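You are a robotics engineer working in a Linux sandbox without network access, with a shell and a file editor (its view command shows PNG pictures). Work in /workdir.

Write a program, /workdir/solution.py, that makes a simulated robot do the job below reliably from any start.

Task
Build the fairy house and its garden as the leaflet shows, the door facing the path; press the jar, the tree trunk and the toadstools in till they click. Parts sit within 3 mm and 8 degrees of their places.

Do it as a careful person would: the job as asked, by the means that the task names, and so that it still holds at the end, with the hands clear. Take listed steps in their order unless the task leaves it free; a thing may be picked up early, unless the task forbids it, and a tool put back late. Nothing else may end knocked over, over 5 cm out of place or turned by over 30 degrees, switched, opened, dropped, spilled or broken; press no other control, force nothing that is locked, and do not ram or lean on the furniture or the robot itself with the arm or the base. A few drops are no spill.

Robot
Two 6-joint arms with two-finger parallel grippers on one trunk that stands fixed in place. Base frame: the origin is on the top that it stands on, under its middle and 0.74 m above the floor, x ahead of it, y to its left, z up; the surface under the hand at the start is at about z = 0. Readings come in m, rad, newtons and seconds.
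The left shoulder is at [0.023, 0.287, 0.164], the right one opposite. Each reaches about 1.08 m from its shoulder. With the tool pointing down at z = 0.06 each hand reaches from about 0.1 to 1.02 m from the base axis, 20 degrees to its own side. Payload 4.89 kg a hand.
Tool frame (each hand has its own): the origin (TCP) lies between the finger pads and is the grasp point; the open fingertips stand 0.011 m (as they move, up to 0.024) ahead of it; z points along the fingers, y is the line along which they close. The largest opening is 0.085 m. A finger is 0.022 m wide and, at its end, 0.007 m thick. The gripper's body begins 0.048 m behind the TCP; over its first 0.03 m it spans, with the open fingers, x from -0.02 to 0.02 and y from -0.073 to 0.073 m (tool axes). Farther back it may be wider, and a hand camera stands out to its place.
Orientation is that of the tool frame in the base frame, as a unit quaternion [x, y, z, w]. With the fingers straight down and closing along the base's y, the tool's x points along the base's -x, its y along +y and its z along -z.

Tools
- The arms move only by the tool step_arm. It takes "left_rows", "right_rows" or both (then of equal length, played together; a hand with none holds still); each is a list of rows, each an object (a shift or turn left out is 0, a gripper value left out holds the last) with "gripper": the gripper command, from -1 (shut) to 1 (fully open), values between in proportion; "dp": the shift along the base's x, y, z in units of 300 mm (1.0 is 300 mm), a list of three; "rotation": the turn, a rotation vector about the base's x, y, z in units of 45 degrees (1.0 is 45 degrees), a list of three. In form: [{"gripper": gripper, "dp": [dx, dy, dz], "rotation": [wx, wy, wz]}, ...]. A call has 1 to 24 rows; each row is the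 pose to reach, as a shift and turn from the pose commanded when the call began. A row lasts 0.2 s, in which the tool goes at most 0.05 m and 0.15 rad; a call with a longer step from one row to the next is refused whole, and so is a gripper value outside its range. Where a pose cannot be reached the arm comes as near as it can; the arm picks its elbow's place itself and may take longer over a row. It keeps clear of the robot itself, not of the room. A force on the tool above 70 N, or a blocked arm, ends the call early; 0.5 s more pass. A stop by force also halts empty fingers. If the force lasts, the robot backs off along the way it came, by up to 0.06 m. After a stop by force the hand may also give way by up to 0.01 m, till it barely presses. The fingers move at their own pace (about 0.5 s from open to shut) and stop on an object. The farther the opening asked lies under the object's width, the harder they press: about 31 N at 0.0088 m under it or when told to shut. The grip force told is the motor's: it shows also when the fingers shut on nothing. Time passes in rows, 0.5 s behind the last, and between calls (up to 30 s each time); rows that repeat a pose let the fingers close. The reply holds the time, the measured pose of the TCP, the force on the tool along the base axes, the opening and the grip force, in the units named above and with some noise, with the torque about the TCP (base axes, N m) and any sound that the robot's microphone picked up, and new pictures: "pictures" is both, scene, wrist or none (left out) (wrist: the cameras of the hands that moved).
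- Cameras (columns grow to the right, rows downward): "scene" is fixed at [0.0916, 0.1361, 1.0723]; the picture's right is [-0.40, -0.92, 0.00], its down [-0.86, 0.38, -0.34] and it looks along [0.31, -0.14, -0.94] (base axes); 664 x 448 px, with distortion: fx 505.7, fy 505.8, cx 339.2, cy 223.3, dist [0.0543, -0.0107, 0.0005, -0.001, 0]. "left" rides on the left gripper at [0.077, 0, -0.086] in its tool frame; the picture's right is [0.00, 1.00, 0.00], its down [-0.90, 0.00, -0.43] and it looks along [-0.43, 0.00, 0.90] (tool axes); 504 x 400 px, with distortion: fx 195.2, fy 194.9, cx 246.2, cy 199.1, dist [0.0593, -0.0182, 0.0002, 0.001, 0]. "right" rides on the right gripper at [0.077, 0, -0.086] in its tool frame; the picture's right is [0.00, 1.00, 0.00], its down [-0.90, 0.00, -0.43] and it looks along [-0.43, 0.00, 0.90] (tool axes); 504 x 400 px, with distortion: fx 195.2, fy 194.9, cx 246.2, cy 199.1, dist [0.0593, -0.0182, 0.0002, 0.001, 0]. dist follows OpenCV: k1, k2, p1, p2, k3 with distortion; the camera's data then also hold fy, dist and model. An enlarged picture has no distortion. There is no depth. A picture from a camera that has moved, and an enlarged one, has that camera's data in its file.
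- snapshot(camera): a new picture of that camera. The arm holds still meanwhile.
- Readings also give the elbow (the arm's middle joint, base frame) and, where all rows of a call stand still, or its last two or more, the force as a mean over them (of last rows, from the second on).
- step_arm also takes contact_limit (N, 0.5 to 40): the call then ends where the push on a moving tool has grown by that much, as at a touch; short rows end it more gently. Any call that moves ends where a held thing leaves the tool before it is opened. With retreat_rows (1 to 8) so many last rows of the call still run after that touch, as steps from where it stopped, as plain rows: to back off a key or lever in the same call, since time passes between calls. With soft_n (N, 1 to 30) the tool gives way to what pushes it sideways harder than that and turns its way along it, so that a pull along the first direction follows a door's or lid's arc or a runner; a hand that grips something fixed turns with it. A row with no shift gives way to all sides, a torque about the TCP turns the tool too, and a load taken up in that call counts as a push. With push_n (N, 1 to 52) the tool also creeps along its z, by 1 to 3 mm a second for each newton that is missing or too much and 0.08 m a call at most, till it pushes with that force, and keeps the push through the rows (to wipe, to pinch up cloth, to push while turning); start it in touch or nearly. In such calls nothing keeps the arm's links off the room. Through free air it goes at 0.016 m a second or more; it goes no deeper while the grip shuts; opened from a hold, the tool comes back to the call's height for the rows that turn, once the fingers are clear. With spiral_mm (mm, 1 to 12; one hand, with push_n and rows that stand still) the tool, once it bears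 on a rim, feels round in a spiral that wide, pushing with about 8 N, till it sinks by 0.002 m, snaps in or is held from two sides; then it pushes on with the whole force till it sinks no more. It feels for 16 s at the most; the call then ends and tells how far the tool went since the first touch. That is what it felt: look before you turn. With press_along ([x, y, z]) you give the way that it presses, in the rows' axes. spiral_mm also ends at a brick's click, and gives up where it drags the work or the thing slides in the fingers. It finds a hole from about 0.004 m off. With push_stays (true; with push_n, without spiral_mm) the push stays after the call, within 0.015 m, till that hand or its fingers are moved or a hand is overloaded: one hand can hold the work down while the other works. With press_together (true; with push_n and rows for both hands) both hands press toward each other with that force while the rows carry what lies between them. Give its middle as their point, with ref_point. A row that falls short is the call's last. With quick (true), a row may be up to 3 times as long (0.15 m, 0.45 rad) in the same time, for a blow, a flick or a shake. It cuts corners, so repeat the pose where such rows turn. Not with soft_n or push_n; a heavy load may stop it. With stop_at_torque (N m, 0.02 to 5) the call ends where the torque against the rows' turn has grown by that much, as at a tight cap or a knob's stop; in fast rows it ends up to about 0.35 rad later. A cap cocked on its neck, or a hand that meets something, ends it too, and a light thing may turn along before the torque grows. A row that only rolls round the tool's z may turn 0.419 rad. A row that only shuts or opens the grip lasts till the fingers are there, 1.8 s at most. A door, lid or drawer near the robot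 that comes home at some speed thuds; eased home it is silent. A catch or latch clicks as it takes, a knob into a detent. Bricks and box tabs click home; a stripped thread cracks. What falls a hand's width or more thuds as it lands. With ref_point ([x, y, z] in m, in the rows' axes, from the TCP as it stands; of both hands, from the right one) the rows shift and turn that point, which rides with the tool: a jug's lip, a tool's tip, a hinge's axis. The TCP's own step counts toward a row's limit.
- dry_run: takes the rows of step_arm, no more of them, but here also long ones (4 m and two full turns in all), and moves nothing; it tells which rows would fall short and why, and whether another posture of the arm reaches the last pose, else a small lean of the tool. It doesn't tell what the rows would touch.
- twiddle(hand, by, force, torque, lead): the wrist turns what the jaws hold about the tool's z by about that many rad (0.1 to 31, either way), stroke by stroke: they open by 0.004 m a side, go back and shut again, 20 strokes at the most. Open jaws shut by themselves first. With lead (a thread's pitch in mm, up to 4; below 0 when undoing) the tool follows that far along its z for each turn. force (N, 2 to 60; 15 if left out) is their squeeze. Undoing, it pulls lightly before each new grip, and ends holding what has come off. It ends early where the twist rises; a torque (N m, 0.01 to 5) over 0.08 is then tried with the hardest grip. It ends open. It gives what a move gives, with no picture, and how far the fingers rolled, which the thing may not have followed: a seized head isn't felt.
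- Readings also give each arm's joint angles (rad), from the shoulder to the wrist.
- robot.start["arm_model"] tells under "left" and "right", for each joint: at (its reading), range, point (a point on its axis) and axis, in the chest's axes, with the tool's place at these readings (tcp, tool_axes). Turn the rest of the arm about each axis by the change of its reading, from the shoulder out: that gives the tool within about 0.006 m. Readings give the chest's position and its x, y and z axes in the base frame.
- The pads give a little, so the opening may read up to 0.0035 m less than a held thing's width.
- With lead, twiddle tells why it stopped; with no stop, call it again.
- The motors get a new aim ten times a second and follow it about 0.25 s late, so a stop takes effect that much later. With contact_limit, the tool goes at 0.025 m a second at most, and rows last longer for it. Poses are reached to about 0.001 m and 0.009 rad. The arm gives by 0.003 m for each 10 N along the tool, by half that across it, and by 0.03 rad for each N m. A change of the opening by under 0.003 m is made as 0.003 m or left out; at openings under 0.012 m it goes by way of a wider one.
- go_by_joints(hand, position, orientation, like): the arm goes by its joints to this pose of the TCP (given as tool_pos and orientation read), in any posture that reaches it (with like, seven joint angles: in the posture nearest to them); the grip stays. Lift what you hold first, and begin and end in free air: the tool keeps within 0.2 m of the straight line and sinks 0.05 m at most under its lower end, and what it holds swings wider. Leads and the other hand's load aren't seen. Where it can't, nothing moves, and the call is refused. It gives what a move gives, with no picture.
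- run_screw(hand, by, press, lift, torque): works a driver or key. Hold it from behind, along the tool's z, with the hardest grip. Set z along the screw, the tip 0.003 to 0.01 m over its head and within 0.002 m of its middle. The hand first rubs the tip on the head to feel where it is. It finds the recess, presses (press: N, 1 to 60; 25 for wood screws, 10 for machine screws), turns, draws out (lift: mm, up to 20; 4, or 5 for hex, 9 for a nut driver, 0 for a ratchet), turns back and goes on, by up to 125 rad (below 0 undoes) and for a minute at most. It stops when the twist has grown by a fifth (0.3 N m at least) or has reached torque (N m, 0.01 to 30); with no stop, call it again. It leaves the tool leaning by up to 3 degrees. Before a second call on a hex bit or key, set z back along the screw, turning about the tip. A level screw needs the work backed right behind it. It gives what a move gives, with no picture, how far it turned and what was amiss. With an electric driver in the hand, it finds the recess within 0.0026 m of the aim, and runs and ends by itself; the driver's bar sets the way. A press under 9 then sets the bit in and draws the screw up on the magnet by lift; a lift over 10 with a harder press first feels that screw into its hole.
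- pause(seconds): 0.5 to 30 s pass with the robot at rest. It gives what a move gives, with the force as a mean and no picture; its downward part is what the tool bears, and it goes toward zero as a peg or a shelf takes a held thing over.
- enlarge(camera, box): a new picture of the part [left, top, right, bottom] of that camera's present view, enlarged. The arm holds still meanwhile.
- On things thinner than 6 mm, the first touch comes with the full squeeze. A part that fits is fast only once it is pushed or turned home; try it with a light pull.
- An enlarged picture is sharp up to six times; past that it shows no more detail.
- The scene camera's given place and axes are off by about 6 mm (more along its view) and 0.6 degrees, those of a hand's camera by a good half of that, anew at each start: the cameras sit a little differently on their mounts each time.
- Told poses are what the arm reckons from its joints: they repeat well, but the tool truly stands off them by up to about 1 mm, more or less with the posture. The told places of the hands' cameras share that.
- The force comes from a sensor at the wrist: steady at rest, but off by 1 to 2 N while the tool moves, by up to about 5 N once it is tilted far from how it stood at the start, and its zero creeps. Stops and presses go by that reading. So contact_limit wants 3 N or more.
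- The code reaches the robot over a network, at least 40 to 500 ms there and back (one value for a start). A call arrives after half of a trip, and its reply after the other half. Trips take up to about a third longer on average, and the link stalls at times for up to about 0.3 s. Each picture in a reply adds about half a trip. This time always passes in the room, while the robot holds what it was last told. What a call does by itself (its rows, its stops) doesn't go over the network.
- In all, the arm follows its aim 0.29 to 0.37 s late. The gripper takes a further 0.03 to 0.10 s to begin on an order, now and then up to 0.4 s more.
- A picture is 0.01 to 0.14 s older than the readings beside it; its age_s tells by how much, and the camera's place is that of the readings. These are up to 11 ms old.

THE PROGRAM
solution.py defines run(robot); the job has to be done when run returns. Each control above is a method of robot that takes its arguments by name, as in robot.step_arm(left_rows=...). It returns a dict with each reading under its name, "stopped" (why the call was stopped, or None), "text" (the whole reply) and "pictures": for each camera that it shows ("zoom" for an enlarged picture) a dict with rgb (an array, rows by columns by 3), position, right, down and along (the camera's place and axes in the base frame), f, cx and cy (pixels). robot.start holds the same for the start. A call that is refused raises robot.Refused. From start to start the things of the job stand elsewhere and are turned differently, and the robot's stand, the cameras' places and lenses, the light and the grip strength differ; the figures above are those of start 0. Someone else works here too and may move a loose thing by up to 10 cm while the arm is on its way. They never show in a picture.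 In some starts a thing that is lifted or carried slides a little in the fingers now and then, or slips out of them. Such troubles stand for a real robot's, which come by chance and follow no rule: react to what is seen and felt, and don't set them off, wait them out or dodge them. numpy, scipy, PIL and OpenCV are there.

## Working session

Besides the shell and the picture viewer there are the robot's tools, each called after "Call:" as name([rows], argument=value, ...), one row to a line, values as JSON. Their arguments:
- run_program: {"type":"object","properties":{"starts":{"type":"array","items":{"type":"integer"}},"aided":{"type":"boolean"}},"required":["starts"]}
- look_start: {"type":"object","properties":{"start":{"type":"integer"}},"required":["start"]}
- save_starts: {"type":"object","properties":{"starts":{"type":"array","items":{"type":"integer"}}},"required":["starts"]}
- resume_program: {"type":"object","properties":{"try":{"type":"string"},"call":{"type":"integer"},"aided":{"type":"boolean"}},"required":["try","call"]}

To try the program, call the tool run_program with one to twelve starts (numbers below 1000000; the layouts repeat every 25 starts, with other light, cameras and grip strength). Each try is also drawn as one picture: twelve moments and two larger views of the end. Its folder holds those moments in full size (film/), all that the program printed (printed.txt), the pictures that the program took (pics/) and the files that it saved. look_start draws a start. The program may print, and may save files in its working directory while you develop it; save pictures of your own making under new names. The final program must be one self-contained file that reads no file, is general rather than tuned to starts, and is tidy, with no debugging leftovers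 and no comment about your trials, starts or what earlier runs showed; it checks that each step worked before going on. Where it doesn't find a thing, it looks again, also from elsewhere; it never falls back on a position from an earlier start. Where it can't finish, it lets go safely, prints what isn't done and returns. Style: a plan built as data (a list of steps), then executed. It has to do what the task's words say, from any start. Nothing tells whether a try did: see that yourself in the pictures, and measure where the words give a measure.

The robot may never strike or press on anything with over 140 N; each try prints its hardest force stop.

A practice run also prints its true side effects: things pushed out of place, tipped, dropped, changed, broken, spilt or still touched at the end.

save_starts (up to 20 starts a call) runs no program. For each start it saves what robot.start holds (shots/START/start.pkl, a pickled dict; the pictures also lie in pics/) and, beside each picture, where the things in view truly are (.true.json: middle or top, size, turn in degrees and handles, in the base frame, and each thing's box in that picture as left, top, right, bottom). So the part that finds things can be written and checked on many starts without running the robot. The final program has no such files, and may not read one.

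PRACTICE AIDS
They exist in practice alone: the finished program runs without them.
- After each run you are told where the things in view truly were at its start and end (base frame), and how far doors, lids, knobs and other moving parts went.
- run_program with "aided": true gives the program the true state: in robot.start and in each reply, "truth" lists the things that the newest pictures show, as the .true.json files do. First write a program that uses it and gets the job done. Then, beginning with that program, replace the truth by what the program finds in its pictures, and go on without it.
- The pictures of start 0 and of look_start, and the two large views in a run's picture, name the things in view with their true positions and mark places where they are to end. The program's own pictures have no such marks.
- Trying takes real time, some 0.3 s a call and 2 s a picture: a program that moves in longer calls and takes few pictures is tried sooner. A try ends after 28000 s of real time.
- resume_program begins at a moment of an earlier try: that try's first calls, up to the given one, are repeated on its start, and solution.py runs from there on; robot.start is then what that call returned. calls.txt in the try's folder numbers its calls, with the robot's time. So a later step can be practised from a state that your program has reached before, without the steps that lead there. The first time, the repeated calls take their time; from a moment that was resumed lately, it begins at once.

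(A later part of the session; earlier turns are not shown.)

Call:
run_program(starts=[102,112,113,114,115,116,117,118,119,120,121,122], aided=true)

```text
start 102: the program ran to its end; ended at 1161 s after 639 calls; force stops 0; side effects: none; picture: runs/031_start102/film.png
truly, at the start (base frame, m): garden slab middle [0.345, 0.0, 0.016], turned -90.0 degrees; small electric candle middle [0.266, 0.201, 0.037], turned 90.0 degrees; spotted roof middle [0.377, 0.312, 0.043], turned 90.0 degrees; chimney pot middle [0.22, 0.26, 0.022], turned 90.0 degrees; tree crown middle [0.265, 0.323, 0.037], turned 90.0 degrees; little bird middle [0.184, 0.451, 0.008], turned -130.0 degrees; picket fence middle [0.225, -0.218, 0.029], turned -90.0 degrees; picket fence middle [0.225, -0.312, 0.029], turned -90.0 degrees; picket fence middle [0.28, -0.218, 0.029], turned -90.0 degrees; picket fence middle [0.28, -0.312, 0.029], turned -90.0 degrees; garden arch middle [0.4, -0.265, 0.042], turned -90.0 degrees; cottage jar middle [0.458, 0.117, 0.039], turned -76.0 degrees; tree trunk middle [0.33, 0.195, 0.043], turned 90.0 degrees; toadstool middle [0.34, -0.203, 0.028], turned 90.0 degrees; toadstool middle [0.4, -0.144, 0.01], turned 132.0 degrees; toadstool middle [0.323, -0.405, 0.01], turned -144.0 degrees
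truly, at the end (base frame, m): garden slab middle [0.345, 0.0, 0.016], turned -90.0 degrees; spotted roof middle [0.375, 0.001, 0.117], turned 43.0 degrees; chimney pot middle [0.375, 0.001, 0.146], turned 72.0 degrees; tree crown middle [0.399, 0.086, 0.081], turned 65.0 degrees; little bird middle [0.4, 0.086, 0.106], turned -90.0 degrees; picket fence middle [0.331, -0.107, 0.033], turned 0.0 degrees; picket fence middle [0.277, -0.072, 0.033], turned -90.0 degrees; picket fence middle [0.277, 0.072, 0.033], turned -90.0 degrees; picket fence middle [0.331, 0.107, 0.033], turned 0.0 degrees; garden arch middle [0.277, 0.0, 0.046], turned -90.0 degrees; cottage jar middle [0.375, 0.0, 0.061], turned -90.0 degrees; tree trunk middle [0.399, 0.086, 0.047], turned 74.0 degrees; toadstool middle [0.323, -0.058, 0.032], turned 107.0 degrees; toadstool middle [0.398, -0.078, 0.032], turned -176.0 degrees; toadstool middle [0.323, 0.058, 0.032], turned -138.0 degrees; yellow t-shirt middle [0.533, 0.57, 0.032], its own corners (two of the hem, then the upper outer ends) [[0.454, 0.565, 0.001], [0.526, 0.573, 0.001], [0.582, 0.471, 0.001], [0.478, 0.647, 0.001]], the middle of its top edge [0.617, 0.546, 0.005], 21% lying open
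bird: the fingers closed to 10 mm on the bird, which is not as planned; trying again
The fairy house and its garden are built.
160 pictures, t 1160.8 cpu 269

start 112: the program ran to its end; ended at 970 s after 548 calls; force stops 0; side effects: none; picture: runs/031_start112/film.png
truly, at the start (base frame, m): garden slab middle [0.4, 0.055, 0.016], turned -87.0 degrees; small electric candle middle [0.281, 0.226, 0.037], turned 175.0 degrees; spotted roof middle [0.427, 0.362, 0.043], turned 90.0 degrees; chimney pot middle [0.27, 0.31, 0.022], turned 90.0 degrees; tree crown middle [0.315, 0.373, 0.037], turned 90.0 degrees; little bird middle [0.349, 0.424, 0.017], turned 178.0 degrees; picket fence middle [0.275, -0.168, 0.029], turned -90.0 degrees; picket fence middle [0.275, -0.262, 0.029], turned -90.0 degrees; picket fence middle [0.33, -0.168, 0.029], turned -90.0 degrees; picket fence middle [0.33, -0.262, 0.029], turned -90.0 degrees; garden arch middle [0.45, -0.215, 0.042], turned -90.0 degrees; cottage jar middle [0.485, 0.263, 0.047], turned -27.0 degrees; tree trunk middle [0.38, 0.245, 0.043], turned 90.0 degrees; toadstool middle [0.39, -0.153, 0.028], turned 90.0 degrees; toadstool middle [0.471, -0.094, 0.01], turned 36.0 degrees; toadstool middle [0.286, -0.337, 0.01], turned 89.0 degrees
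truly, at the end (base frame, m): garden slab middle [0.4, 0.055, 0.016], turned -87.0 degrees; spotted roof middle [0.43, 0.056, 0.117], turned 46.0 degrees; chimney pot middle [0.43, 0.056, 0.146], turned 63.0 degrees; tree crown middle [0.45, 0.143, 0.081], turned 59.0 degrees; little bird middle [0.451, 0.143, 0.106], turned -87.0 degrees; picket fence middle [0.391, -0.052, 0.033], turned -177.0 degrees; picket fence middle [0.335, -0.02, 0.033], turned -87.0 degrees; picket fence middle [0.329, 0.123, 0.033], turned -87.0 degrees; picket fence middle [0.381, 0.161, 0.033], turned 3.0 degrees; garden arch middle [0.332, 0.052, 0.046], turned -88.0 degrees; cottage jar middle [0.43, 0.056, 0.061], turned -87.0 degrees; tree trunk middle [0.45, 0.143, 0.047], turned 76.0 degrees; toadstool middle [0.457, -0.021, 0.032], turned 102.0 degrees; toadstool middle [0.381, -0.004, 0.032], turned -33.0 degrees; toadstool middle [0.376, 0.112, 0.032], turned -161.0 degrees; yellow t-shirt middle [0.583, 0.62, 0.032], its own corners (two of the hem, then the upper outer ends) [[0.504, 0.615, 0.001], [0.576, 0.623, 0.001], [0.632, 0.521, 0.001], [0.528, 0.697, 0.001]], the middle of its top edge [0.667, 0.596, 0.005], 21% lying open
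The fairy house and its garden are built.
142 pictures, t 969.8 cpu 222

start 113: the program ran to its end; ended at 1348 s after 769 calls; force stops 0; side effects: none; picture: runs/031_start113/film.png
truly, at the start (base frame, m): garden slab middle [0.448, 0.099, 0.016], turned 89.0 degrees; small electric candle middle [0.237, 0.274, 0.037], turned 94.0 degrees; spotted roof middle [0.384, 0.414, 0.043], turned 91.0 degrees; chimney pot middle [0.329, 0.252, 0.015], turned -14.0 degrees; tree crown middle [0.272, 0.424, 0.037], turned 91.0 degrees; little bird middle [0.286, 0.485, 0.008], turned -146.0 degrees; picket fence middle [0.275, -0.118, 0.029], turned -90.0 degrees; picket fence middle [0.275, -0.212, 0.029], turned -90.0 degrees; picket fence middle [0.33, -0.118, 0.029], turned -90.0 degrees; picket fence middle [0.33, -0.212, 0.029], turned -90.0 degrees; garden arch middle [0.45, -0.165, 0.042], turned -90.0 degrees; cottage jar middle [0.434, 0.317, 0.047], turned 0.0 degrees; tree trunk middle [0.338, 0.296, 0.043], turned 91.0 degrees; toadstool middle [0.437, -0.052, 0.01], turned 12.0 degrees; toadstool middle [0.364, -0.326, 0.01], turned -38.0 degrees; toadstool middle [0.39, -0.227, 0.028], turned 90.0 degrees
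truly, at the end (base frame, m): garden slab middle [0.448, 0.099, 0.016], turned 89.0 degrees; spotted roof middle [0.418, 0.1, 0.117], turned 92.0 degrees; chimney pot middle [0.417, 0.101, 0.146], turned 90.0 degrees; tree crown middle [0.391, 0.014, 0.081], turned 31.0 degrees; little bird middle [0.39, 0.014, 0.106], turned 88.0 degrees; picket fence middle [0.464, 0.206, 0.033], turned 179.0 degrees; picket fence middle [0.518, 0.17, 0.033], turned -91.0 degrees; picket fence middle [0.514, 0.026, 0.033], turned -92.0 degrees; picket fence middle [0.46, -0.008, 0.033], turned -1.0 degrees; garden arch middle [0.516, 0.098, 0.046], turned -92.0 degrees; cottage jar middle [0.418, 0.1, 0.061], turned 90.0 degrees; tree trunk middle [0.392, 0.014, 0.047], turned 48.0 degrees; toadstool middle [0.471, 0.157, 0.032], turned 104.0 degrees; toadstool middle [0.396, 0.178, 0.032], turned 9.0 degrees; toadstool middle [0.469, 0.041, 0.032], turned 107.0 degrees; yellow t-shirt middle [0.583, 0.669, 0.032], its own corners (two of the hem, then the upper outer ends) [[0.504, 0.665, 0.001], [0.576, 0.673, 0.001], [0.632, 0.571, 0.001], [0.528, 0.746, 0.001]], the middle of its top edge [0.667, 0.646, 0.005], 21% lying open
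front red toadstool: the fingers closed to 17 mm on the front red toadstool, which is not as planned; trying again
bird: the fingers met something on their way to the bird; trying again
bird: the fingers closed to 0 mm on the bird, which is not as planned; trying again
right side fence: stopped in row 5 (right hand): the held thing left the tool; the commanded pose is now the measured one; trying again
The fairy house and its garden are built.
192 pictures, t 1348.0 cpu 292

start 114: the program ran to its end; ended at 1267 s after 612 calls; force stops 0; side effects: none; picture: runs/031_start114/film.png
truly, at the start (base frame, m): garden slab middle [0.332, 0.059, 0.016], turned -91.0 degrees; small electric candle middle [0.215, 0.219, 0.037], turned 90.0 degrees; spotted roof middle [0.35, 0.361, 0.043], turned 91.0 degrees; tree crown middle [0.238, 0.371, 0.037], turned 91.0 degrees; little bird middle [0.27, 0.318, 0.024], turned -89.0 degrees; picket fence middle [0.175, -0.168, 0.029], turned -90.0 degrees; picket fence middle [0.175, -0.262, 0.029], turned -90.0 degrees; picket fence middle [0.23, -0.168, 0.029], turned -90.0 degrees; picket fence middle [0.23, -0.262, 0.029], turned -90.0 degrees; garden arch middle [0.35, -0.215, 0.042], turned -90.0 degrees; cottage jar middle [0.364, 0.269, 0.057], turned -54.0 degrees; tree trunk middle [0.305, 0.243, 0.043], turned 91.0 degrees; toadstool middle [0.238, -0.342, 0.01], turned -64.0 degrees; toadstool middle [0.366, -0.348, 0.01], turned -46.0 degrees; toadstool middle [0.241, -0.1, 0.01], turned -152.0 degrees; fairy house leaflet middle [0.539, 0.027, 0.133], turned -90.0 degrees
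truly, at the end (base frame, m): garden slab middle [0.332, 0.059, 0.016], turned -91.0 degrees; spotted roof middle [0.363, 0.059, 0.117], turned 43.0 degrees; chimney pot middle [0.158, 0.451, 0.008], turned -159.0 degrees; tree crown middle [0.389, 0.145, 0.081], turned 63.0 degrees; little bird middle [0.39, 0.145, 0.106], turned -91.0 degrees; picket fence middle [0.175, -0.168, 0.029], turned -90.0 degrees; picket fence middle [0.175, -0.262, 0.029], turned -90.0 degrees; picket fence middle [0.23, -0.168, 0.029], turned -90.0 degrees; picket fence middle [0.23, -0.262, 0.029], turned -90.0 degrees; garden arch middle [0.35, -0.215, 0.042], turned -90.0 degrees; cottage jar middle [0.362, 0.058, 0.061], turned -90.0 degrees; tree trunk middle [0.389, 0.144, 0.047], turned 80.0 degrees; toadstool middle [0.383, -0.02, 0.032], turned 162.0 degrees; toadstool middle [0.309, 0.001, 0.032], turned -78.0 degrees; toadstool middle [0.312, 0.118, 0.032], turned -157.0 degrees; yellow t-shirt middle [0.483, 0.619, 0.032], its own corners (two of the hem, then the upper outer ends) [[0.404, 0.615, 0.001], [0.476, 0.623, 0.001], [0.532, 0.521, 0.001], [0.428, 0.696, 0.001]], the middle of its top edge [0.567, 0.596, 0.005], 21% lying open
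chimney pot: the fingers closed to 19 mm on the chimney pot, which is not as planned; trying again
chimney pot: the arm fell short of its aim; trying again
chimney pot: the arm fell short of its aim; trying again
chimney pot: the arm fell short of its aim; trying again
chimney pot: the arm fell short of its aim; trying again
chimney pot: the arm fell short of its aim; trying again
chimney pot: the arm fell short of its aim; trying again
chimney pot: the fingers closed to 11 mm on the chimney pot, which is not as planned; trying again
chimney pot: the fingers cannot get at the chimney pot; trying again
chimney pot: the fingers cannot get at the chimney pot; trying again
chimney pot: the fingers cannot get at the chimney pot; trying again
chimney pot: the fingers cannot get at the chimney pot; trying again
Stopped: the chimney pot could not be put in its place. Not done: chimney pot, left side fence, left front fence, right front fence, right side fence, arch
183 pictures, t 1266.8 cpu 335

start 115: the program ran to its end; ended at 1134 s after 588 calls; force stops 0; side effects: none; picture: runs/031_start115/film.png
truly, at the start (base frame, m): garden slab middle [0.295, 0.0, 0.016], turned -90.0 degrees; small electric candle middle [0.19, 0.237, 0.037], turned -53.0 degrees; spotted roof middle [0.327, 0.312, 0.043], turned 90.0 degrees; chimney pot middle [0.233, 0.138, 0.008], turned 1.0 degrees; tree crown middle [0.215, 0.323, 0.037], turned 90.0 degrees; little bird middle [0.338, 0.413, 0.017], turned 73.0 degrees; picket fence middle [0.164, -0.207, 0.029], turned -90.0 degrees; picket fence middle [0.164, -0.301, 0.029], turned -90.0 degrees; picket fence middle [0.219, -0.207, 0.029], turned -90.0 degrees; picket fence middle [0.219, -0.301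, 0.029], turned -90.0 degrees; garden arch middle [0.339, -0.255, 0.042], turned -90.0 degrees; cottage jar middle [0.367, 0.184, 0.047], turned 106.0 degrees; tree trunk middle [0.28, 0.195, 0.043], turned 90.0 degrees; toadstool middle [0.279, -0.192, 0.028], turned 90.0 degrees; toadstool middle [0.39, -0.274, 0.01], turned 50.0 degrees; toadstool middle [0.384, -0.146, 0.01], turned 88.0 degrees
truly, at the end (base frame, m): garden slab middle [0.295, 0.0, 0.016], turned -90.0 degrees; spotted roof middle [0.325, 0.0, 0.117], turned 40.0 degrees; chimney pot middle [0.325, 0.0, 0.146], turned -110.0 degrees; tree crown middle [0.349, 0.086, 0.081], turned 67.0 degrees; little bird middle [0.35, 0.086, 0.106], turned -90.0 degrees; picket fence middle [0.281, -0.107, 0.033], turned -180.0 degrees; picket fence middle [0.227, 0.072, 0.033], turned 90.0 degrees; picket fence middle [0.227, -0.072, 0.033], turned -90.0 degrees; picket fence middle [0.281, 0.107, 0.033], turned 0.0 degrees; garden arch middle [0.227, 0.0, 0.046], turned -90.0 degrees; cottage jar middle [0.325, 0.0, 0.061], turned -91.0 degrees; tree trunk middle [0.349, 0.086, 0.047], turned 80.0 degrees; toadstool middle [0.273, -0.058, 0.032], turned 110.0 degrees; toadstool middle [0.348, -0.078, 0.032], turned -167.0 degrees; toadstool middle [0.273, 0.058, 0.032], turned 46.0 degrees; yellow t-shirt middle [0.483, 0.569, 0.032], its own corners (two of the hem, then the upper outer ends) [[0.404, 0.565, 0.001], [0.476, 0.573, 0.001], [0.532, 0.471, 0.001], [0.428, 0.646, 0.001]], the middle of its top edge [0.567, 0.546, 0.005], 21% lying open
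The fairy house and its garden are built.
153 pictures, t 1133.4 cpu 241

start 116: the program ran to its end; ended at 1294 s after 673 calls; force stops 0; side effects: none; picture: runs/031_start116/film.png
truly, at the start (base frame, m): garden slab middle [0.276, 0.004, 0.016], turned -92.0 degrees; small electric candle middle [0.185, 0.182, 0.037], turned 161.0 degrees; spotted roof middle [0.327, 0.312, 0.043], turned 90.0 degrees; chimney pot middle [0.318, 0.154, 0.015], turned -32.0 degrees; tree crown middle [0.215, 0.323, 0.037], turned 90.0 degrees; little bird middle [0.229, 0.374, 0.017], turned -156.0 degrees; picket fence middle [0.175, -0.218, 0.029], turned -90.0 degrees; picket fence middle [0.23, -0.218, 0.029], turned -90.0 degrees; picket fence middle [0.23, -0.312, 0.029], turned -90.0 degrees; garden arch middle [0.35, -0.265, 0.042], turned -90.0 degrees; cottage jar middle [0.429, 0.22, 0.029], turned -7.0 degrees; tree trunk middle [0.28, 0.195, 0.043], turned 90.0 degrees; toadstool middle [0.52, -0.313, 0.01], turned 40.0 degrees; toadstool middle [0.4, -0.256, 0.016], turned -5.0 degrees; toadstool middle [0.269, -0.144, 0.01], turned 133.0 degrees; fairy house leaflet middle [0.55, 0.0, 0.133], turned -90.0 degrees
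truly, at the end (base frame, m): garden slab middle [0.276, 0.004, 0.016], turned -93.0 degrees; small electric candle middle [0.305, 0.002, 0.047], turned 155.0 degrees; spotted roof middle [0.305, 0.003, 0.117], turned 37.0 degrees; chimney pot middle [0.305, 0.002, 0.146], turned -53.0 degrees; tree crown middle [0.333, 0.088, 0.081], turned 62.0 degrees; little bird middle [0.334, 0.088, 0.106], turned -93.0 degrees; picket fence middle [0.257, -0.102, 0.033], turned -3.0 degrees; picket fence middle [0.266, 0.111, 0.033], turned -3.0 degrees; picket fence middle [0.205, -0.065, 0.033], turned -92.0 degrees; picket fence middle [0.211, 0.079, 0.033], turned 87.0 degrees; garden arch middle [0.208, 0.007, 0.046], turned -92.0 degrees; cottage jar middle [0.306, 0.002, 0.061], turned -96.0 degrees; tree trunk middle [0.333, 0.087, 0.047], turned 74.0 degrees; toadstool middle [0.325, -0.076, 0.032], turned 179.0 degrees; toadstool middle [0.251, -0.053, 0.032], turned -38.0 degrees; toadstool middle [0.256, 0.063, 0.032], turned 136.0 degrees
The fairy house and its garden are built.
166 pictures, t 1293.5 cpu 272

start 117: the program ran to its end; ended at 1135 s after 588 calls; force stops 0; side effects: none; picture: runs/031_start117/film.png
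truly, at the start (base frame, m): garden slab middle [0.363, 0.052, 0.016], turned -79.0 degrees; small electric candle middle [0.24, 0.255, 0.037], turned 90.0 degrees; spotted roof middle [0.377, 0.362, 0.043], turned 90.0 degrees; chimney pot middle [0.22, 0.31, 0.022], turned 90.0 degrees; tree crown middle [0.265, 0.373, 0.037], turned 90.0 degrees; little bird middle [0.296, 0.32, 0.024], turned -90.0 degrees; picket fence middle [0.22, -0.162, 0.029], turned -91.0 degrees; picket fence middle [0.218, -0.256, 0.029], turned -91.0 degrees; picket fence middle [0.275, -0.163, 0.029], turned -91.0 degrees; picket fence middle [0.273, -0.257, 0.029], turned -91.0 degrees; garden arch middle [0.394, -0.212, 0.042], turned -91.0 degrees; cottage jar middle [0.39, 0.27, 0.057], turned -55.0 degrees; tree trunk middle [0.33, 0.245, 0.043], turned 90.0 degrees; toadstool middle [0.315, -0.33, 0.01], turned 60.0 degrees; toadstool middle [0.334, -0.211, 0.028], turned 89.0 degrees; toadstool middle [0.429, -0.322, 0.01], turned -101.0 degrees
truly, at the end (base frame, m): garden slab middle [0.363, 0.052, 0.016], turned -79.0 degrees; spotted roof middle [0.392, 0.058, 0.117], turned 41.0 degrees; chimney pot middle [0.393, 0.058, 0.146], turned 57.0 degrees; tree crown middle [0.4, 0.146, 0.081], turned 66.0 degrees; little bird middle [0.401, 0.146, 0.106], turned -79.0 degrees; picket fence middle [0.369, -0.056, 0.033], turned -169.0 degrees; picket fence middle [0.309, -0.031, 0.033], turned -79.0 degrees; picket fence middle [0.283, 0.11, 0.033], turned -79.0 degrees; picket fence middle [0.329, 0.154, 0.033], turned 11.0 degrees; garden arch middle [0.296, 0.039, 0.046], turned -79.0 degrees; cottage jar middle [0.392, 0.057, 0.061], turned -80.0 degrees; tree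 trunk middle [0.4, 0.146, 0.047], turned 76.0 degrees; toadstool middle [0.429, -0.015, 0.032], turned -76.0 degrees; toadstool middle [0.352, -0.009, 0.032], turned 113.0 degrees; toadstool middle [0.33, 0.105, 0.032], turned -118.0 degrees; fairy house leaflet middle [0.607, 0.09, 0.133], turned -89.0 degrees
roof: stopped in row 4 (left hand): the held thing left the tool; the commanded pose is now the measured one; trying again
The fairy house and its garden are built.
152 pictures, t 1134.2 cpu 224

start 118: the program ran to its end; ended at 1199 s after 670 calls; force stops 0; side effects: none; picture: runs/031_start118/film.png
truly, at the start (base frame, m): garden slab middle [0.328, -0.046, 0.016], turned -89.0 degrees; small electric candle middle [0.237, 0.152, 0.037], turned 91.0 degrees; spotted roof middle [0.373, 0.261, 0.043], turned 91.0 degrees; chimney pot middle [0.227, 0.339, 0.008], turned 167.0 degrees; tree crown middle [0.261, 0.27, 0.037], turned 91.0 degrees; little bird middle [0.292, 0.218, 0.024], turned -89.0 degrees; picket fence middle [0.225, -0.268, 0.029], turned -90.0 degrees; picket fence middle [0.225, -0.362, 0.029], turned -90.0 degrees; picket fence middle [0.28, -0.268, 0.029], turned -90.0 degrees; picket fence middle [0.28, -0.362, 0.029], turned -90.0 degrees; garden arch middle [0.4, -0.315, 0.042], turned -90.0 degrees; cottage jar middle [0.421, 0.163, 0.047], turned 154.0 degrees; tree trunk middle [0.327, 0.143, 0.043], turned 91.0 degrees; toadstool middle [0.349, -0.201, 0.01], turned -138.0 degrees; toadstool middle [0.34, -0.315, 0.028], turned 90.0 degrees; toadstool middle [0.295, -0.425, 0.01], turned 149.0 degrees
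truly, at the end (base frame, m): garden slab middle [0.328, -0.046, 0.016], turned -89.0 degrees; spotted roof middle [0.358, -0.046, 0.117], turned 47.0 degrees; chimney pot middle [0.359, -0.046, 0.146], turned 121.0 degrees; tree crown middle [0.38, 0.041, 0.081], turned 62.0 degrees; little bird middle [0.381, 0.04, 0.106], turned -89.0 degrees; picket fence middle [0.262, -0.12, 0.033], turned -89.0 degrees; picket fence middle [0.316, -0.153, 0.033], turned -179.0 degrees; picket fence middle [0.259, 0.024, 0.033], turned -89.0 degrees; picket fence middle [0.312, 0.06, 0.033], turned 1.0 degrees; garden arch middle [0.261, -0.048, 0.046], turned -89.0 degrees; cottage jar middle [0.358, -0.046, 0.061], turned -89.0 degrees; tree trunk middle [0.38, 0.041, 0.047], turned 79.0 degrees; toadstool middle [0.383, -0.123, 0.032], turned -96.0 degrees; toadstool middle [0.308, -0.105, 0.032], turned 133.0 degrees; toadstool middle [0.305, 0.011, 0.032], turned 126.0 degrees; yellow t-shirt middle [0.533, 0.52, 0.032], its own corners (two of the hem, then the upper outer ends) [[0.454, 0.515, 0.001], [0.526, 0.523, 0.001], [0.582, 0.421, 0.001], [0.478, 0.597, 0.001]], the middle of its top edge [0.617, 0.496, 0.005], 21% lying open
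yellow toadstool: the fingers closed to 15 mm on the yellow toadstool, which is not as planned; trying again
yellow toadstool: the fingers met something on their way to the yellow toadstool; trying again
yellow toadstool: the fingers met something on their way to the yellow toadstool; trying again
The fairy house and its garden are built.
168 pictures, t 1198.5 cpu 268

start 119: the program ran to its end; ended at 1261 s after 668 calls; force stops 0; side effects: none; picture: runs/031_start119/film.png
truly, at the start (base frame, m): garden slab middle [0.35, 0.121, 0.016], turned 179.0 degrees; small electric candle middle [0.241, 0.35, 0.037], turned -104.0 degrees; spotted roof middle [0.409, 0.415, 0.043], turned 69.0 degrees; chimney pot middle [0.244, 0.422, 0.022], turned 69.0 degrees; tree crown middle [0.308, 0.465, 0.037], turned 69.0 degrees; little bird middle [0.319, 0.405, 0.024], turned -111.0 degrees; picket fence middle [0.234, -0.056, 0.029], turned -92.0 degrees; picket fence middle [0.23, -0.15, 0.029], turned -92.0 degrees; picket fence middle [0.289, -0.058, 0.029], turned -92.0 degrees; picket fence middle [0.285, -0.152, 0.029], turned -92.0 degrees; garden arch middle [0.407, -0.11, 0.042], turned -92.0 degrees; cottage jar middle [0.377, 0.282, 0.047], turned 147.0 degrees; tree trunk middle [0.324, 0.322, 0.043], turned 69.0 degrees; toadstool middle [0.349, -0.046, 0.028], turned 88.0 degrees; toadstool middle [0.379, -0.25, 0.021], turned -95.0 degrees; toadstool middle [0.266, -0.247, 0.01], turned -64.0 degrees
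truly, at the end (base frame, m): garden slab middle [0.35, 0.121, 0.016], turned 179.0 degrees; small electric candle middle [0.35, 0.091, 0.047], turned -136.0 degrees; spotted roof middle [0.349, 0.091, 0.117], turned 21.0 degrees; chimney pot middle [0.349, 0.091, 0.146], turned 23.0 degrees; tree crown middle [0.435, 0.066, 0.081], turned 5.0 degrees; little bird middle [0.435, 0.065, 0.106], turned 179.0 degrees; picket fence middle [0.243, 0.137, 0.033], turned -91.0 degrees; picket fence middle [0.423, 0.188, 0.033], turned 179.0 degrees; picket fence middle [0.279, 0.191, 0.033], turned -1.0 degrees; picket fence middle [0.457, 0.133, 0.033], turned -91.0 degrees; garden arch middle [0.351, 0.189, 0.046], turned -1.0 degrees; cottage jar middle [0.35, 0.091, 0.061], turned 178.0 degrees; tree trunk middle [0.435, 0.065, 0.047], turned 22.0 degrees; toadstool middle [0.293, 0.145, 0.032], turned 113.0 degrees; toadstool middle [0.271, 0.07, 0.032], turned -30.0 degrees; toadstool middle [0.409, 0.142, 0.032], turned -14.0 degrees
back red toadstool: stopped in row 3 (right hand): the held thing left the tool; the commanded pose is now the measured one; trying again
left side fence: stopped in row 4 (right hand): the held thing left the tool; the commanded pose is now the measured one; trying again
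The fairy house and its garden are built.
170 pictures, t 1261.0 cpu 284

start 120: the program ran to its end; ended at 963 s after 543 calls; force stops 0; side effects: none; picture: runs/031_start120/film.png
truly, at the start (base frame, m): garden slab middle [0.345, 0.05, 0.016], turned -90.0 degrees; small electric candle middle [0.214, 0.261, 0.037], turned 157.0 degrees; spotted roof middle [0.377, 0.362, 0.043], turned 90.0 degrees; chimney pot middle [0.22, 0.31, 0.022], turned 90.0 degrees; tree crown middle [0.265, 0.373, 0.037], turned 90.0 degrees; little bird middle [0.399, 0.201, 0.017], turned -170.0 degrees; picket fence middle [0.225, -0.168, 0.029], turned -90.0 degrees; picket fence middle [0.225, -0.262, 0.029], turned -90.0 degrees; picket fence middle [0.28, -0.168, 0.029], turned -90.0 degrees; picket fence middle [0.28, -0.262, 0.029], turned -90.0 degrees; garden arch middle [0.4, -0.215, 0.042], turned -90.0 degrees; cottage jar middle [0.39, 0.27, 0.057], turned -55.0 degrees; tree trunk middle [0.33, 0.245, 0.043], turned 90.0 degrees; toadstool middle [0.491, -0.175, 0.01], turned -126.0 degrees; toadstool middle [0.325, -0.098, 0.01], turned 22.0 degrees; toadstool middle [0.34, -0.277, 0.028], turned 90.0 degrees
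truly, at the end (base frame, m): garden slab middle [0.345, 0.05, 0.016], turned -90.0 degrees; small electric candle middle [0.376, 0.051, 0.047], turned 147.0 degrees; spotted roof middle [0.375, 0.051, 0.117], turned 44.0 degrees; chimney pot middle [0.375, 0.051, 0.146], turned 15.0 degrees; tree crown middle [0.4, 0.136, 0.081], turned 61.0 degrees; little bird middle [0.401, 0.136, 0.106], turned -90.0 degrees; picket fence middle [0.331, -0.057, 0.033], turned -180.0 degrees; picket fence middle [0.277, -0.022, 0.033], turned -90.0 degrees; picket fence middle [0.277, 0.122, 0.033], turned -90.0 degrees; picket fence middle [0.331, 0.157, 0.033], turned 0.0 degrees; garden arch middle [0.277, 0.05, 0.046], turned -90.0 degrees; cottage jar middle [0.375, 0.05, 0.061], turned -89.0 degrees; tree trunk middle [0.399, 0.136, 0.047], turned 73.0 degrees; toadstool middle [0.398, -0.028, 0.032], turned -53.0 degrees; toadstool middle [0.323, -0.008, 0.032], turned -39.0 degrees; toadstool middle [0.323, 0.108, 0.032], turned 155.0 degrees
The fairy house and its garden are built.
136 pictures, t 963.4 cpu 205

start 121: the program ran to its end; ended at 1079 s after 630 calls; force stops 0; side effects: none; picture: runs/031_start121/film.png
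truly, at the start (base frame, m): garden slab middle [0.4, 0.058, 0.016], turned -88.0 degrees; small electric candle middle [0.276, 0.216, 0.037], turned -89.0 degrees; spotted roof middle [0.426, 0.357, 0.043], turned 91.0 degrees; chimney pot middle [0.27, 0.302, 0.022], turned 91.0 degrees; tree crown middle [0.314, 0.366, 0.037], turned 91.0 degrees; little bird middle [0.366, 0.43, 0.009], turned -156.0 degrees; picket fence middle [0.263, -0.174, 0.029], turned -90.0 degrees; picket fence middle [0.263, -0.268, 0.029], turned -90.0 degrees; picket fence middle [0.318, -0.174, 0.029], turned -90.0 degrees; picket fence middle [0.318, -0.268, 0.029], turned -90.0 degrees; garden arch middle [0.438, -0.22, 0.042], turned -90.0 degrees; cottage jar middle [0.441, 0.266, 0.057], turned -54.0 degrees; tree trunk middle [0.382, 0.239, 0.043], turned 91.0 degrees; toadstool middle [0.317, -0.103, 0.01], turned -94.0 degrees; toadstool middle [0.464, -0.108, 0.01], turned -118.0 degrees; toadstool middle [0.461, -0.335, 0.01], turned -131.0 degrees
truly, at the end (base frame, m): garden slab middle [0.401, 0.058, 0.016], turned -88.0 degrees; spotted roof middle [0.43, 0.058, 0.117], turned 46.0 degrees; chimney pot middle [0.43, 0.059, 0.146], turned 46.0 degrees; tree crown middle [0.451, 0.146, 0.081], turned 57.0 degrees; little bird middle [0.452, 0.145, 0.106], turned -88.0 degrees; picket fence middle [0.391, -0.05, 0.033], turned -178.0 degrees; picket fence middle [0.335, -0.017, 0.033], turned -88.0 degrees; picket fence middle [0.33, 0.127, 0.033], turned -87.0 degrees; picket fence middle [0.382, 0.164, 0.033], turned 2.0 degrees; garden arch middle [0.332, 0.055, 0.046], turned -88.0 degrees; cottage jar middle [0.43, 0.059, 0.061], turned -89.0 degrees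; tree trunk middle [0.451, 0.146, 0.047], turned 79.0 degrees; toadstool middle [0.381, -0.001, 0.032], turned -80.0 degrees; toadstool middle [0.457, -0.018, 0.032], turned -140.0 degrees; toadstool middle [0.376, 0.115, 0.032], turned -124.0 degrees; yellow t-shirt middle [0.583, 0.619, 0.032], its own corners (two of the hem, then the upper outer ends) [[0.504, 0.615, 0.001], [0.576, 0.623, 0.001], [0.632, 0.521, 0.001], [0.528, 0.696, 0.001]], the middle of its top edge [0.667, 0.596, 0.005], 21% lying open
jar: stopped in row 3 (left hand): the held thing left the tool; the commanded pose is now the measured one; trying again
The fairy house and its garden are built.
160 pictures, t 1079.4 cpu 253

start 122: the program ran to its end; ended at 1265 s after 577 calls; force stops 0; side effects: none; picture: runs/031_start122/film.png
truly, at the start (base frame, m): garden slab middle [0.446, 0.105, 0.016], turned -89.0 degrees; small electric candle middle [0.261, 0.308, 0.037], turned 163.0 degrees; spotted roof middle [0.386, 0.438, 0.043], turned 95.0 degrees; chimney pot middle [0.364, 0.256, 0.015], turned -145.0 degrees; tree crown middle [0.274, 0.439, 0.037], turned 95.0 degrees; little bird middle [0.31, 0.389, 0.024], turned -85.0 degrees; picket fence middle [0.275, -0.118, 0.029], turned -90.0 degrees; picket fence middle [0.275, -0.212, 0.029], turned -90.0 degrees; picket fence middle [0.33, -0.118, 0.029], turned -90.0 degrees; picket fence middle [0.33, -0.212, 0.029], turned -90.0 degrees; garden arch middle [0.45, -0.165, 0.042], turned -90.0 degrees; cottage jar middle [0.448, 0.332, 0.047], turned -119.0 degrees; tree trunk middle [0.35, 0.318, 0.043], turned 95.0 degrees; toadstool middle [0.299, -0.04, 0.01], turned -175.0 degrees; toadstool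 middle [0.272, -0.276, 0.01], turned -21.0 degrees; toadstool middle [0.39, -0.227, 0.028], turned 90.0 degrees
truly, at the end (base frame, m): garden slab middle [0.446, 0.105, 0.016], turned -89.0 degrees; spotted roof middle [0.476, 0.105, 0.117], turned 39.0 degrees; chimney pot middle [0.476, 0.105, 0.146], turned -162.0 degrees; tree crown middle [0.499, 0.192, 0.081], turned 61.0 degrees; little bird middle [0.5, 0.192, 0.106], turned -89.0 degrees; picket fence middle [0.434, -0.002, 0.033], turned -179.0 degrees; picket fence middle [0.38, 0.032, 0.033], turned -89.0 degrees; picket fence middle [0.377, 0.176, 0.033], turned -89.0 degrees; picket fence middle [0.431, 0.212, 0.033], turned 1.0 degrees; garden arch middle [0.378, 0.104, 0.046], turned -89.0 degrees; cottage jar middle [0.476, 0.106, 0.061], turned -87.0 degrees; tree trunk middle [0.499, 0.192, 0.047], turned 83.0 degrees; toadstool middle [0.426, 0.047, 0.032], turned -165.0 degrees; toadstool middle [0.501, 0.028, 0.032], turned -80.0 degrees; toadstool middle [0.423, 0.163, 0.032], turned 136.0 degrees; yellow t-shirt middle [0.583, 0.669, 0.032], its own corners (two of the hem, then the upper outer ends) [[0.504, 0.665, 0.001], [0.576, 0.673, 0.001], [0.632, 0.571, 0.001], [0.528, 0.746, 0.001]], the middle of its top edge [0.667, 0.646, 0.005], 21% lying open
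The fairy house and its garden are built.
140 pictures, t 1264.8 cpu 228
```

```bash
cd /workdir; grep "mapped" runs/031_start114/log.txt | cut -c1-120 | grep "pot\|board\|leaf"; grep -v hunch runs/031_start114/log.txt | cut -c1-185 | awk '/BUILT roof/{f=1} f{print}' | grep -v "check_slab" | head -90
```

```text
  86.6 mapped leaflet [513.6, 27.8, 132.5] tilt 0 dir 22 yaw -90
  86.6 mapped left board [288.3, 313.7, 9.0] tilt 0 dir 115 yaw 91
  86.6 mapped right board [264.0, -214.9, 9.0] tilt 0 dir 114 yaw 90
  86.6 mapped chimney pot [210.4, 436.8, 7.2] tilt 89 dir 85 yaw 175
 698.4 BUILT roof [0.5, 0.4, -0.1] 0.0 cpu 171
 706.6 examine chimney pot pic 93 0.84 [211.1, 436.7, 7.6] tilt 88 dir 85 yaw 175 True | err [0.1, 0.7, -0.4] true tilt 88 yaw 174.0
 706.6 PLAN chimney pot #376 left cost 7.0 w 24 open 34/38 lean 68/68 to [375.0, 389.9, 25.6] tilt 88 dir 115 yaw -155 
 719.0 track chimney pot pic 94 sup 1.00 moved [0.6, 0.9, -0.0] | err [0.7, 1.5, -0.4] true tilt 88 yaw 174.0
 723.7   lower short -0.3
 724.9    #382 {} [224.4, 453.1, 20.0] [-0.8, 4.1, -0.3] 0.0191  in row 1 (left hand): the held thing left the tool; the commanded pose is now the measured o []
 726.1   ! pick_up the fingers closed to 19 mm on the chimney pot, which is not as planned
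 726.1   ! transfer the fingers closed to 19 mm on the chimney pot, which is not as planned
 760.5 examine chimney pot pic 102 0.82 [157.4, 459.0, 7.6] tilt 88 dir 53 yaw 143 True | err [-0.6, 1.0, -0.4] true tilt 88 yaw 141.0
 760.5 PLAN chimney pot #402 left cost 7.1 w 24 open 38/38 lean 68/68 to [345.0, 344.7, 25.6] tilt 88 dir 83 yaw 173 
 774.1   ! pick_up the arm fell short of its aim
 774.1   ! transfer the arm fell short of its aim
 781.3 examine chimney pot pic 104 0.82 [157.4, 459.1, 7.6] tilt 88 dir 53 yaw 143 True | err [-0.6, 1.1, -0.4] true tilt 88 yaw 141.0
 781.3 PLAN chimney pot #410 left cost 7.7 w 24 open 38/38 lean 68/68 to [345.0, 344.7, 25.6] tilt 88 dir 83 yaw 173 
 793.4   ! pick_up the arm fell short of its aim
 793.4   ! transfer the arm fell short of its aim
 826.7 examine chimney pot pic 112 0.83 [157.2, 459.5, 7.6] tilt 88 dir 53 yaw 143 True | err [-0.8, 1.5, -0.4] true tilt 88 yaw 141.0
 826.7 PLAN chimney pot #431 left cost 7.6 w 24 open 38/38 lean 68/68 to [345.0, 344.8, 25.6] tilt 88 dir 83 yaw 173 
 839.6   ! pick_up the arm fell short of its aim
 839.6   ! transfer the arm fell short of its aim
 874.9 examine chimney pot pic 120 0.81 [157.3, 458.7, 7.6] tilt 88 dir 53 yaw 143 True | err [-0.7, 0.7, -0.4] true tilt 88 yaw 141.0
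 874.9 PLAN chimney pot #452 left cost 8.4 w 24 open 38/38 lean 68/68 to [345.0, 345.0, 25.6] tilt 88 dir 83 yaw 173 
 886.6   ! pick_up the arm fell short of its aim
 886.6   ! transfer the arm fell short of its aim
 916.5 examine chimney pot pic 128 0.84 [157.3, 459.5, 7.7] tilt 89 dir 53 yaw 143 True | err [-0.7, 1.5, -0.3] true tilt 88 yaw 141.0
 916.5 PLAN chimney pot #473 left cost 7.2 w 24 open 38/38 lean 68/68 to [345.0, 344.8, 25.7] tilt 89 dir 83 yaw 173 
 927.6   ! pick_up the arm fell short of its aim
 927.6   ! transfer the arm fell short of its aim
 966.5 examine chimney pot pic 136 0.81 [157.5, 459.0, 7.6] tilt 88 dir 53 yaw 143 True | err [-0.5, 1.0, -0.4] true tilt 88 yaw 141.0
 966.5 PLAN chimney pot #495 left cost 8.0 w 24 open 38/38 lean 68/68 to [345.0, 344.9, 25.6] tilt 88 dir 83 yaw 173 
 978.6   ! pick_up the arm fell short of its aim
 978.6   ! transfer the arm fell short of its aim
1010.4 examine chimney pot pic 144 0.83 [157.3, 458.9, 7.6] tilt 88 dir 53 yaw 143 True | err [-0.7, 0.9, -0.4] true tilt 88 yaw 141.0
1010.4 PLAN chimney pot #516 left cost 9.2 w 16 open 30/30 lean 68/68 to [345.0, 344.8, 25.6] tilt 88 dir 83 yaw 173 
1023.5 track chimney pot pic 145 sup 1.00 moved [0.8, 1.3, -0.0] | err [0.1, 2.3, -0.4] true tilt 88 yaw 141.0
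1028.3   lower short 0.3
1030.7   ! pick_up the fingers closed to 11 mm on the chimney pot, which is not as planned
1030.7   ! transfer the fingers closed to 11 mm on the chimney pot, which is not as planned
1069.9 examine chimney pot pic 153 0.81 [157.3, 451.1, 7.7] tilt 88 dir 114 yaw -156 True | err [-0.7, 0.1, -0.3] true tilt 88 yaw -159.0
1121.2 examine chimney pot pic 161 0.84 [157.3, 451.1, 7.6] tilt 88 dir 113 yaw -157 True | err [-0.7, 0.1, -0.4] true tilt 88 yaw -159.0
1169.7 examine chimney pot pic 169 0.79 [157.2, 451.6, 7.7] tilt 88 dir 113 yaw -157 True | err [-0.8, 0.6, -0.3] true tilt 88 yaw -159.0
1219.1 examine chimney pot pic 177 0.81 [157.0, 451.8, 7.7] tilt 88 dir 114 yaw -156 True | err [-1.0, 0.8, -0.3] true tilt 88 yaw -159.0
1261.9   ! build the chimney pot could not be put in its place
```

```bash
cd /workdir; sed -n 60,233p src/75_grasp.py
```

```text
        nudges = np.array([shift(offset * MM, 0, depth * MM - fingertip(width)) for offset, depth in grip.holds])
        if len(aims):
            costs = grip.cost + np.tile([*grip.holds.values()], len(aims))
            yield Family((aims[:, None] @ nudges).reshape(-1, 4, 4), costs, width)
    if thing.kind == "bird":
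        yield from head_grasps(thing, pose)


def contacts(points, up):
    """Where closing pads meet some points, and how unsafe that hold is; all is given from between the fingertips."""
    x, y, z = points.T
    well_inside = (np.abs(x) < 0.0085) & (z < -0.0025) & (z > -0.033)
    under = [(np.abs(x - drop * up[0]) < 0.0125) & (z - drop * up[2] < 0.0015) for drop in np.arange(0, 0.03, 0.005)]
    if not well_inside.any() or z[under[0]].min() < -0.055:
        return 0, 0, np.inf
    low, high = y[well_inside].min(), y[well_inside].max()
    a, b = (points[well_inside & (np.abs(y - side) < 0.0004), ::2] for side in (low, high))
    askew = norm(np.maximum(np.maximum(a.min(axis=0) - b.max(axis=0), b.min(axis=0) - a.max(axis=0)), 0))
    in_the_way = np.ptp(y[np.any(under, axis=0)]) - (high - low)
    on_tips = sum(norm(np.ptp(patch, axis=0)) < 0.002 for patch in (a, b))
    return low, high, (8 * askew / max(high - low, MM)) ** 2 + 5 * in_the_way / MM + 3 * on_tips


def pinches(thing, pose, most_unsafe):
    """The families of other grasps, with a level closing line, for getting a part out of a tight place."""
    points = moved(pose, np.vstack([piece.wire(thing.radius / 20) for piece in thing.pieces if piece.faces is None]))
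    sites, centre = moved(pose, np.outer(np.linspace(0, 2, 7), thing.middle)), moved(pose, thing.middle)[0]
    found, floor = {}, points[:, 2].min() + 2 * UNDER_FINGERS
    asides = MM * np.array([0, -3, 3, -6, 6, -8, 8])
    for site, yaw, pitch, aside in product(sites, ANY_TURN, range(-68, 69, 17), asides):
        tips = shift(*site) @ tool_facing(heading(pose[:3, 2]) + yaw, pitch) @ shift(aside, 0, 0.007)
        tips = raised(tips, floor + 0.011 * abs(tips[2, 0]))
        low, high, cost = contacts(moved(inv(tips), points), tips[2, :3])
        if cost < most_unsafe and 0.005 < (width := round((high - low) / 0.002) * 0.002) < WIDEST - SLACK:
            cost += 1 + 60 * norm(np.cross(site - centre, tips[:3, 1])) + (aside / 0.006) ** 2
            tool = inv(pose) @ tips @ shift(0, (low + high) / 2, -fingertip(width))
            found.setdefault(width, []).append((tool, cost))
    return [Family(*map(np.array, zip(*grips)), width) for width, grips in found.items()]


def lean_cost(ups, tools):
    """The cost of each tool pose (rows) for each way that may be up in the part's frame (columns)."""
    lean, sideways = np.degrees(np.arccos(np.clip(-tools[:, :3, 2] @ ups.T, -1, 1))), np.abs(tools[:, :3, 1] @ ups.T)
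    return np.where((lean < MOST_LEAN) & (sideways < MOST_SLANT), 0.5 * (lean / 30) ** 2 + 10 * sideways, np.inf)


def tightness(room):
    return np.interp(room, (0, *FINGER_ROOM), (1e3, 2, 0.8, 0.3, 0))


class Planner:
    """Chooses a hand and a grasp."""

    def __init__(self, arms):
        self.arms, self.room = arms, arms.room

    def best_move(self, thing, start, ends, families):
        """The best way of taking a part from one pose to any of some others; None if there is none."""
        best, ends = None, np.array(ends).reshape(-1, 4, 4)
        ups, which = np.unique(ends[:, 2, :3].round(4), axis=0, return_inverse=True)
        for family in families if len(ends) else ():
            costs = family.costs + self.room.whims(len(family.costs))
            costs = costs[:, None] + lean_cost(start[None, 2, :3], family.tools) + lean_cost(ups, family.tools)
            least = costs.min(axis=1)
            costs[costs > least[:, None] + 2] = np.inf
            order = np.argsort(least)[:np.isfinite(least).sum()]
            batches = np.array_split(order, len(order) * max(len(ends) // len(ups), 8) // 1500 + 1)
            for batch, hand in product(batches, PARKED):
                if len(batch) == 0 or best and least[batch[0]] + 0.3 > best.cost:
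                    break
                pairs = costs[batch][:, which.ravel()]
                move = self.best_of(thing, hand, start, ends, family, family.tools[batch], pairs)
                best = move if move and (best is None or move.cost < best.cost) else best
        return best

    def best_of(self, thing, hand, start, ends, family, grips, costs):
        opening = family.width + SLACK
        pick_room = self.room.finger_room(hand, start @ grips, opening, thing)
        rows, columns = np.nonzero(np.isfinite(costs) & (pick_room > 0)[:, None])
        if len(rows) == 0:
            return None
        puts = ends[columns] @ grips[rows]
        put_room = self.room.finger_room(hand, puts, opening, thing)
        first, last = joints_for(hand, start @ grips[rows]), joints_for(hand, puts)
        effort = np.nan_to_num(0.15 * norm(last - first, axis=1) + 0.02 * (first[:, 5] ** 2 + last[:, 5] ** 2))
        effort += 0.2 * (hand != self.arms.active)
        total = costs[rows, columns] + tightness(pick_room[rows]) + tightness(put_room) + effort
        best = total.argmin()
        if put_room[best] == 0:
            return None
        pick_opening, put_opening = (min(opening + room, WIDEST) for room in (pick_room[rows[best]], put_room[best]))
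        return Move(total[best], hand, grips[rows[best]], family, pick_opening, ends[columns[best]], put_opening)

    def rests(self, thing, attitudes, turns=range(0, 360, 30)):
        """Poses in which a part rests on a free spot in one of these attitudes."""
        centred = [shift(*-moved(attitude, thing.middle)[0]) @ attitude for attitude in attitudes]
        resting = [shift(z=-moved(attitude, thing.points)[:, 2].min()) @ attitude for attitude in centred]
        return [shift(*spot) @ turn("z", yaw) @ attitude
                for spot in self.room.free_spots(thing, 6) for yaw in turns for attitude in resting]

    def best_drop(self, thing, start, choices, families):
        """The best move to a pose or to just above it.  `choices` holds lists of poses under their extra costs."""
        best = None
        for (cost, ends), (drop, drop_cost) in product(choices.items(), DROPS.items()):
            if best is None or cost + drop_cost + 1 < best.cost:
                move = self.best_move(thing, start, shift(z=drop) @ np.reshape(ends, (-1, 4, 4)), families)
                if move and (best is None or move.cost + cost + drop_cost < best.cost):
                    best = move._replace(cost=move.cost + cost + drop_cost)
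        return best

    def finishing_move(self, thing, start, goals):
        """The best move to a goal; a lying bird may first go in facing any way."""
        choices = {0: goals}
        if thing.kind == "bird" and start[2, 2] < 0.9:
            choices[1.5] = [goals[0] @ turn("z", yaw) for yaw in ANY_TURN]
        return self.best_drop(thing, start, choices, list(grasps(thing, start)))

    def detour(self, thing, goals, stops, families):
        """The move to a stop from which a finishing move is possible.

        If the best stop is of no use, an upright part tries other spots, and a lying one other bearings.
        """
        for _ in range(12):
            move = self.best_move(thing, thing.pose, stops, families)
            if move is None or self.finishing_move(thing, move.end, goals):
                return move
            varied = 3 if move.end[2, 2] > 0.99 else 2
            stops = [stop for stop in stops if norm(stop[:3, varied] - move.end[:3, varied]) > MM]
        return None

    def pinches(self, thing):
        """Other grasps; after some setbacks only the safe ones."""
        return pinches(thing, thing.pose, 16 if self.room.whim < 1 else 6)

    def aside(self, thing):
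        """A move that puts a part on a free spot, lying as it does now."""
        stops = self.rests(thing, [thing.pose], range(0, 360, 60))
        return self.best_move(thing, thing.pose, stops, [*grasps(thing, thing.pose), *self.pinches(thing)])

    def plan(self, thing, goals):
        """The move to a goal or, failing that, to a pose from which there is a better way on; None if there is none."""
        if move := self.finishing_move(thing, thing.pose, goals):
            return move
        rolls = closing_turns(thing.pose, None) if thing.kind in LYING else ()
        lying = self.rests(thing, [turn("y", -LYING[thing.kind]) @ turn("z", -roll) for roll in rolls])
        elsewhere = self.rests(thing, [thing.pose])
        return (self.detour(thing, goals, lying or elsewhere, list(grasps(thing, thing.pose)))
                or self.detour(thing, goals, elsewhere, self.pinches(thing)) or self.aside(thing))

    def shove(self, thing):
        """A hand, and its first and last pose, for pushing a part into the open with the shut fingertips."""
        points, relief = moved(thing.pose, thing.points), self.room.relief(thing)

        def crowding(azimuth):
            path = points + direction(azimuth, 90) * np.array([0.01, 0.02, 0.04, 0.07, 0.1])[:, None, None]
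            in_the_way, nearby = (np.maximum(relief.at(path, margin) - path[..., 2], 0) for margin in (0, 0.02))
            cramped = max(0, CRAMPED - from_shoulders(path[2, 0]))
            return 10 * in_the_way[:3].mean() + nearby.mean() + 0.1 * cramped + MM * self.room.whims(1)[0]

        low, high = points[:, 2].min(), points[:, 2].max()
        for azimuth in sorted(ANY_TURN, key=crowding)[:10]:
            way, tools = direction(azimuth, 90), []
            for pitch, yaw, height in product((0, -20, 20, -45, 45), (90, -90, 0, 180), (low + 0.002, high - 0.006)):
                tips = shift(*thing.centre[:2], max(height, low + 0.002) + 0.011 * abs(np.sin(np.radians(pitch))))
                tools.append(tips @ tool_facing(azimuth + yaw, pitch) @ shift(z=-fingertip(0)))
            run_up = np.linspace(np.min((points - thing.centre) @ way) - 0.016, 0.015, 8)
            for hand in PARKED:
                rooms = [self.room.finger_room(hand, shift(*way * along) @ tools, 0, thing) for along in run_up]
                rooms.append(self.room.finger_room(hand, shift(*way * run_up[0]) @ tools, 0))
                for tool in np.array(tools)[np.all(rooms, axis=0)][:1]:
                    return hand, shift(*way * run_up[0]) @ tool, shift(*way * run_up[-1]) @ tool
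        raise Setback(f"the fingers cannot get at the {thing.name}")
```

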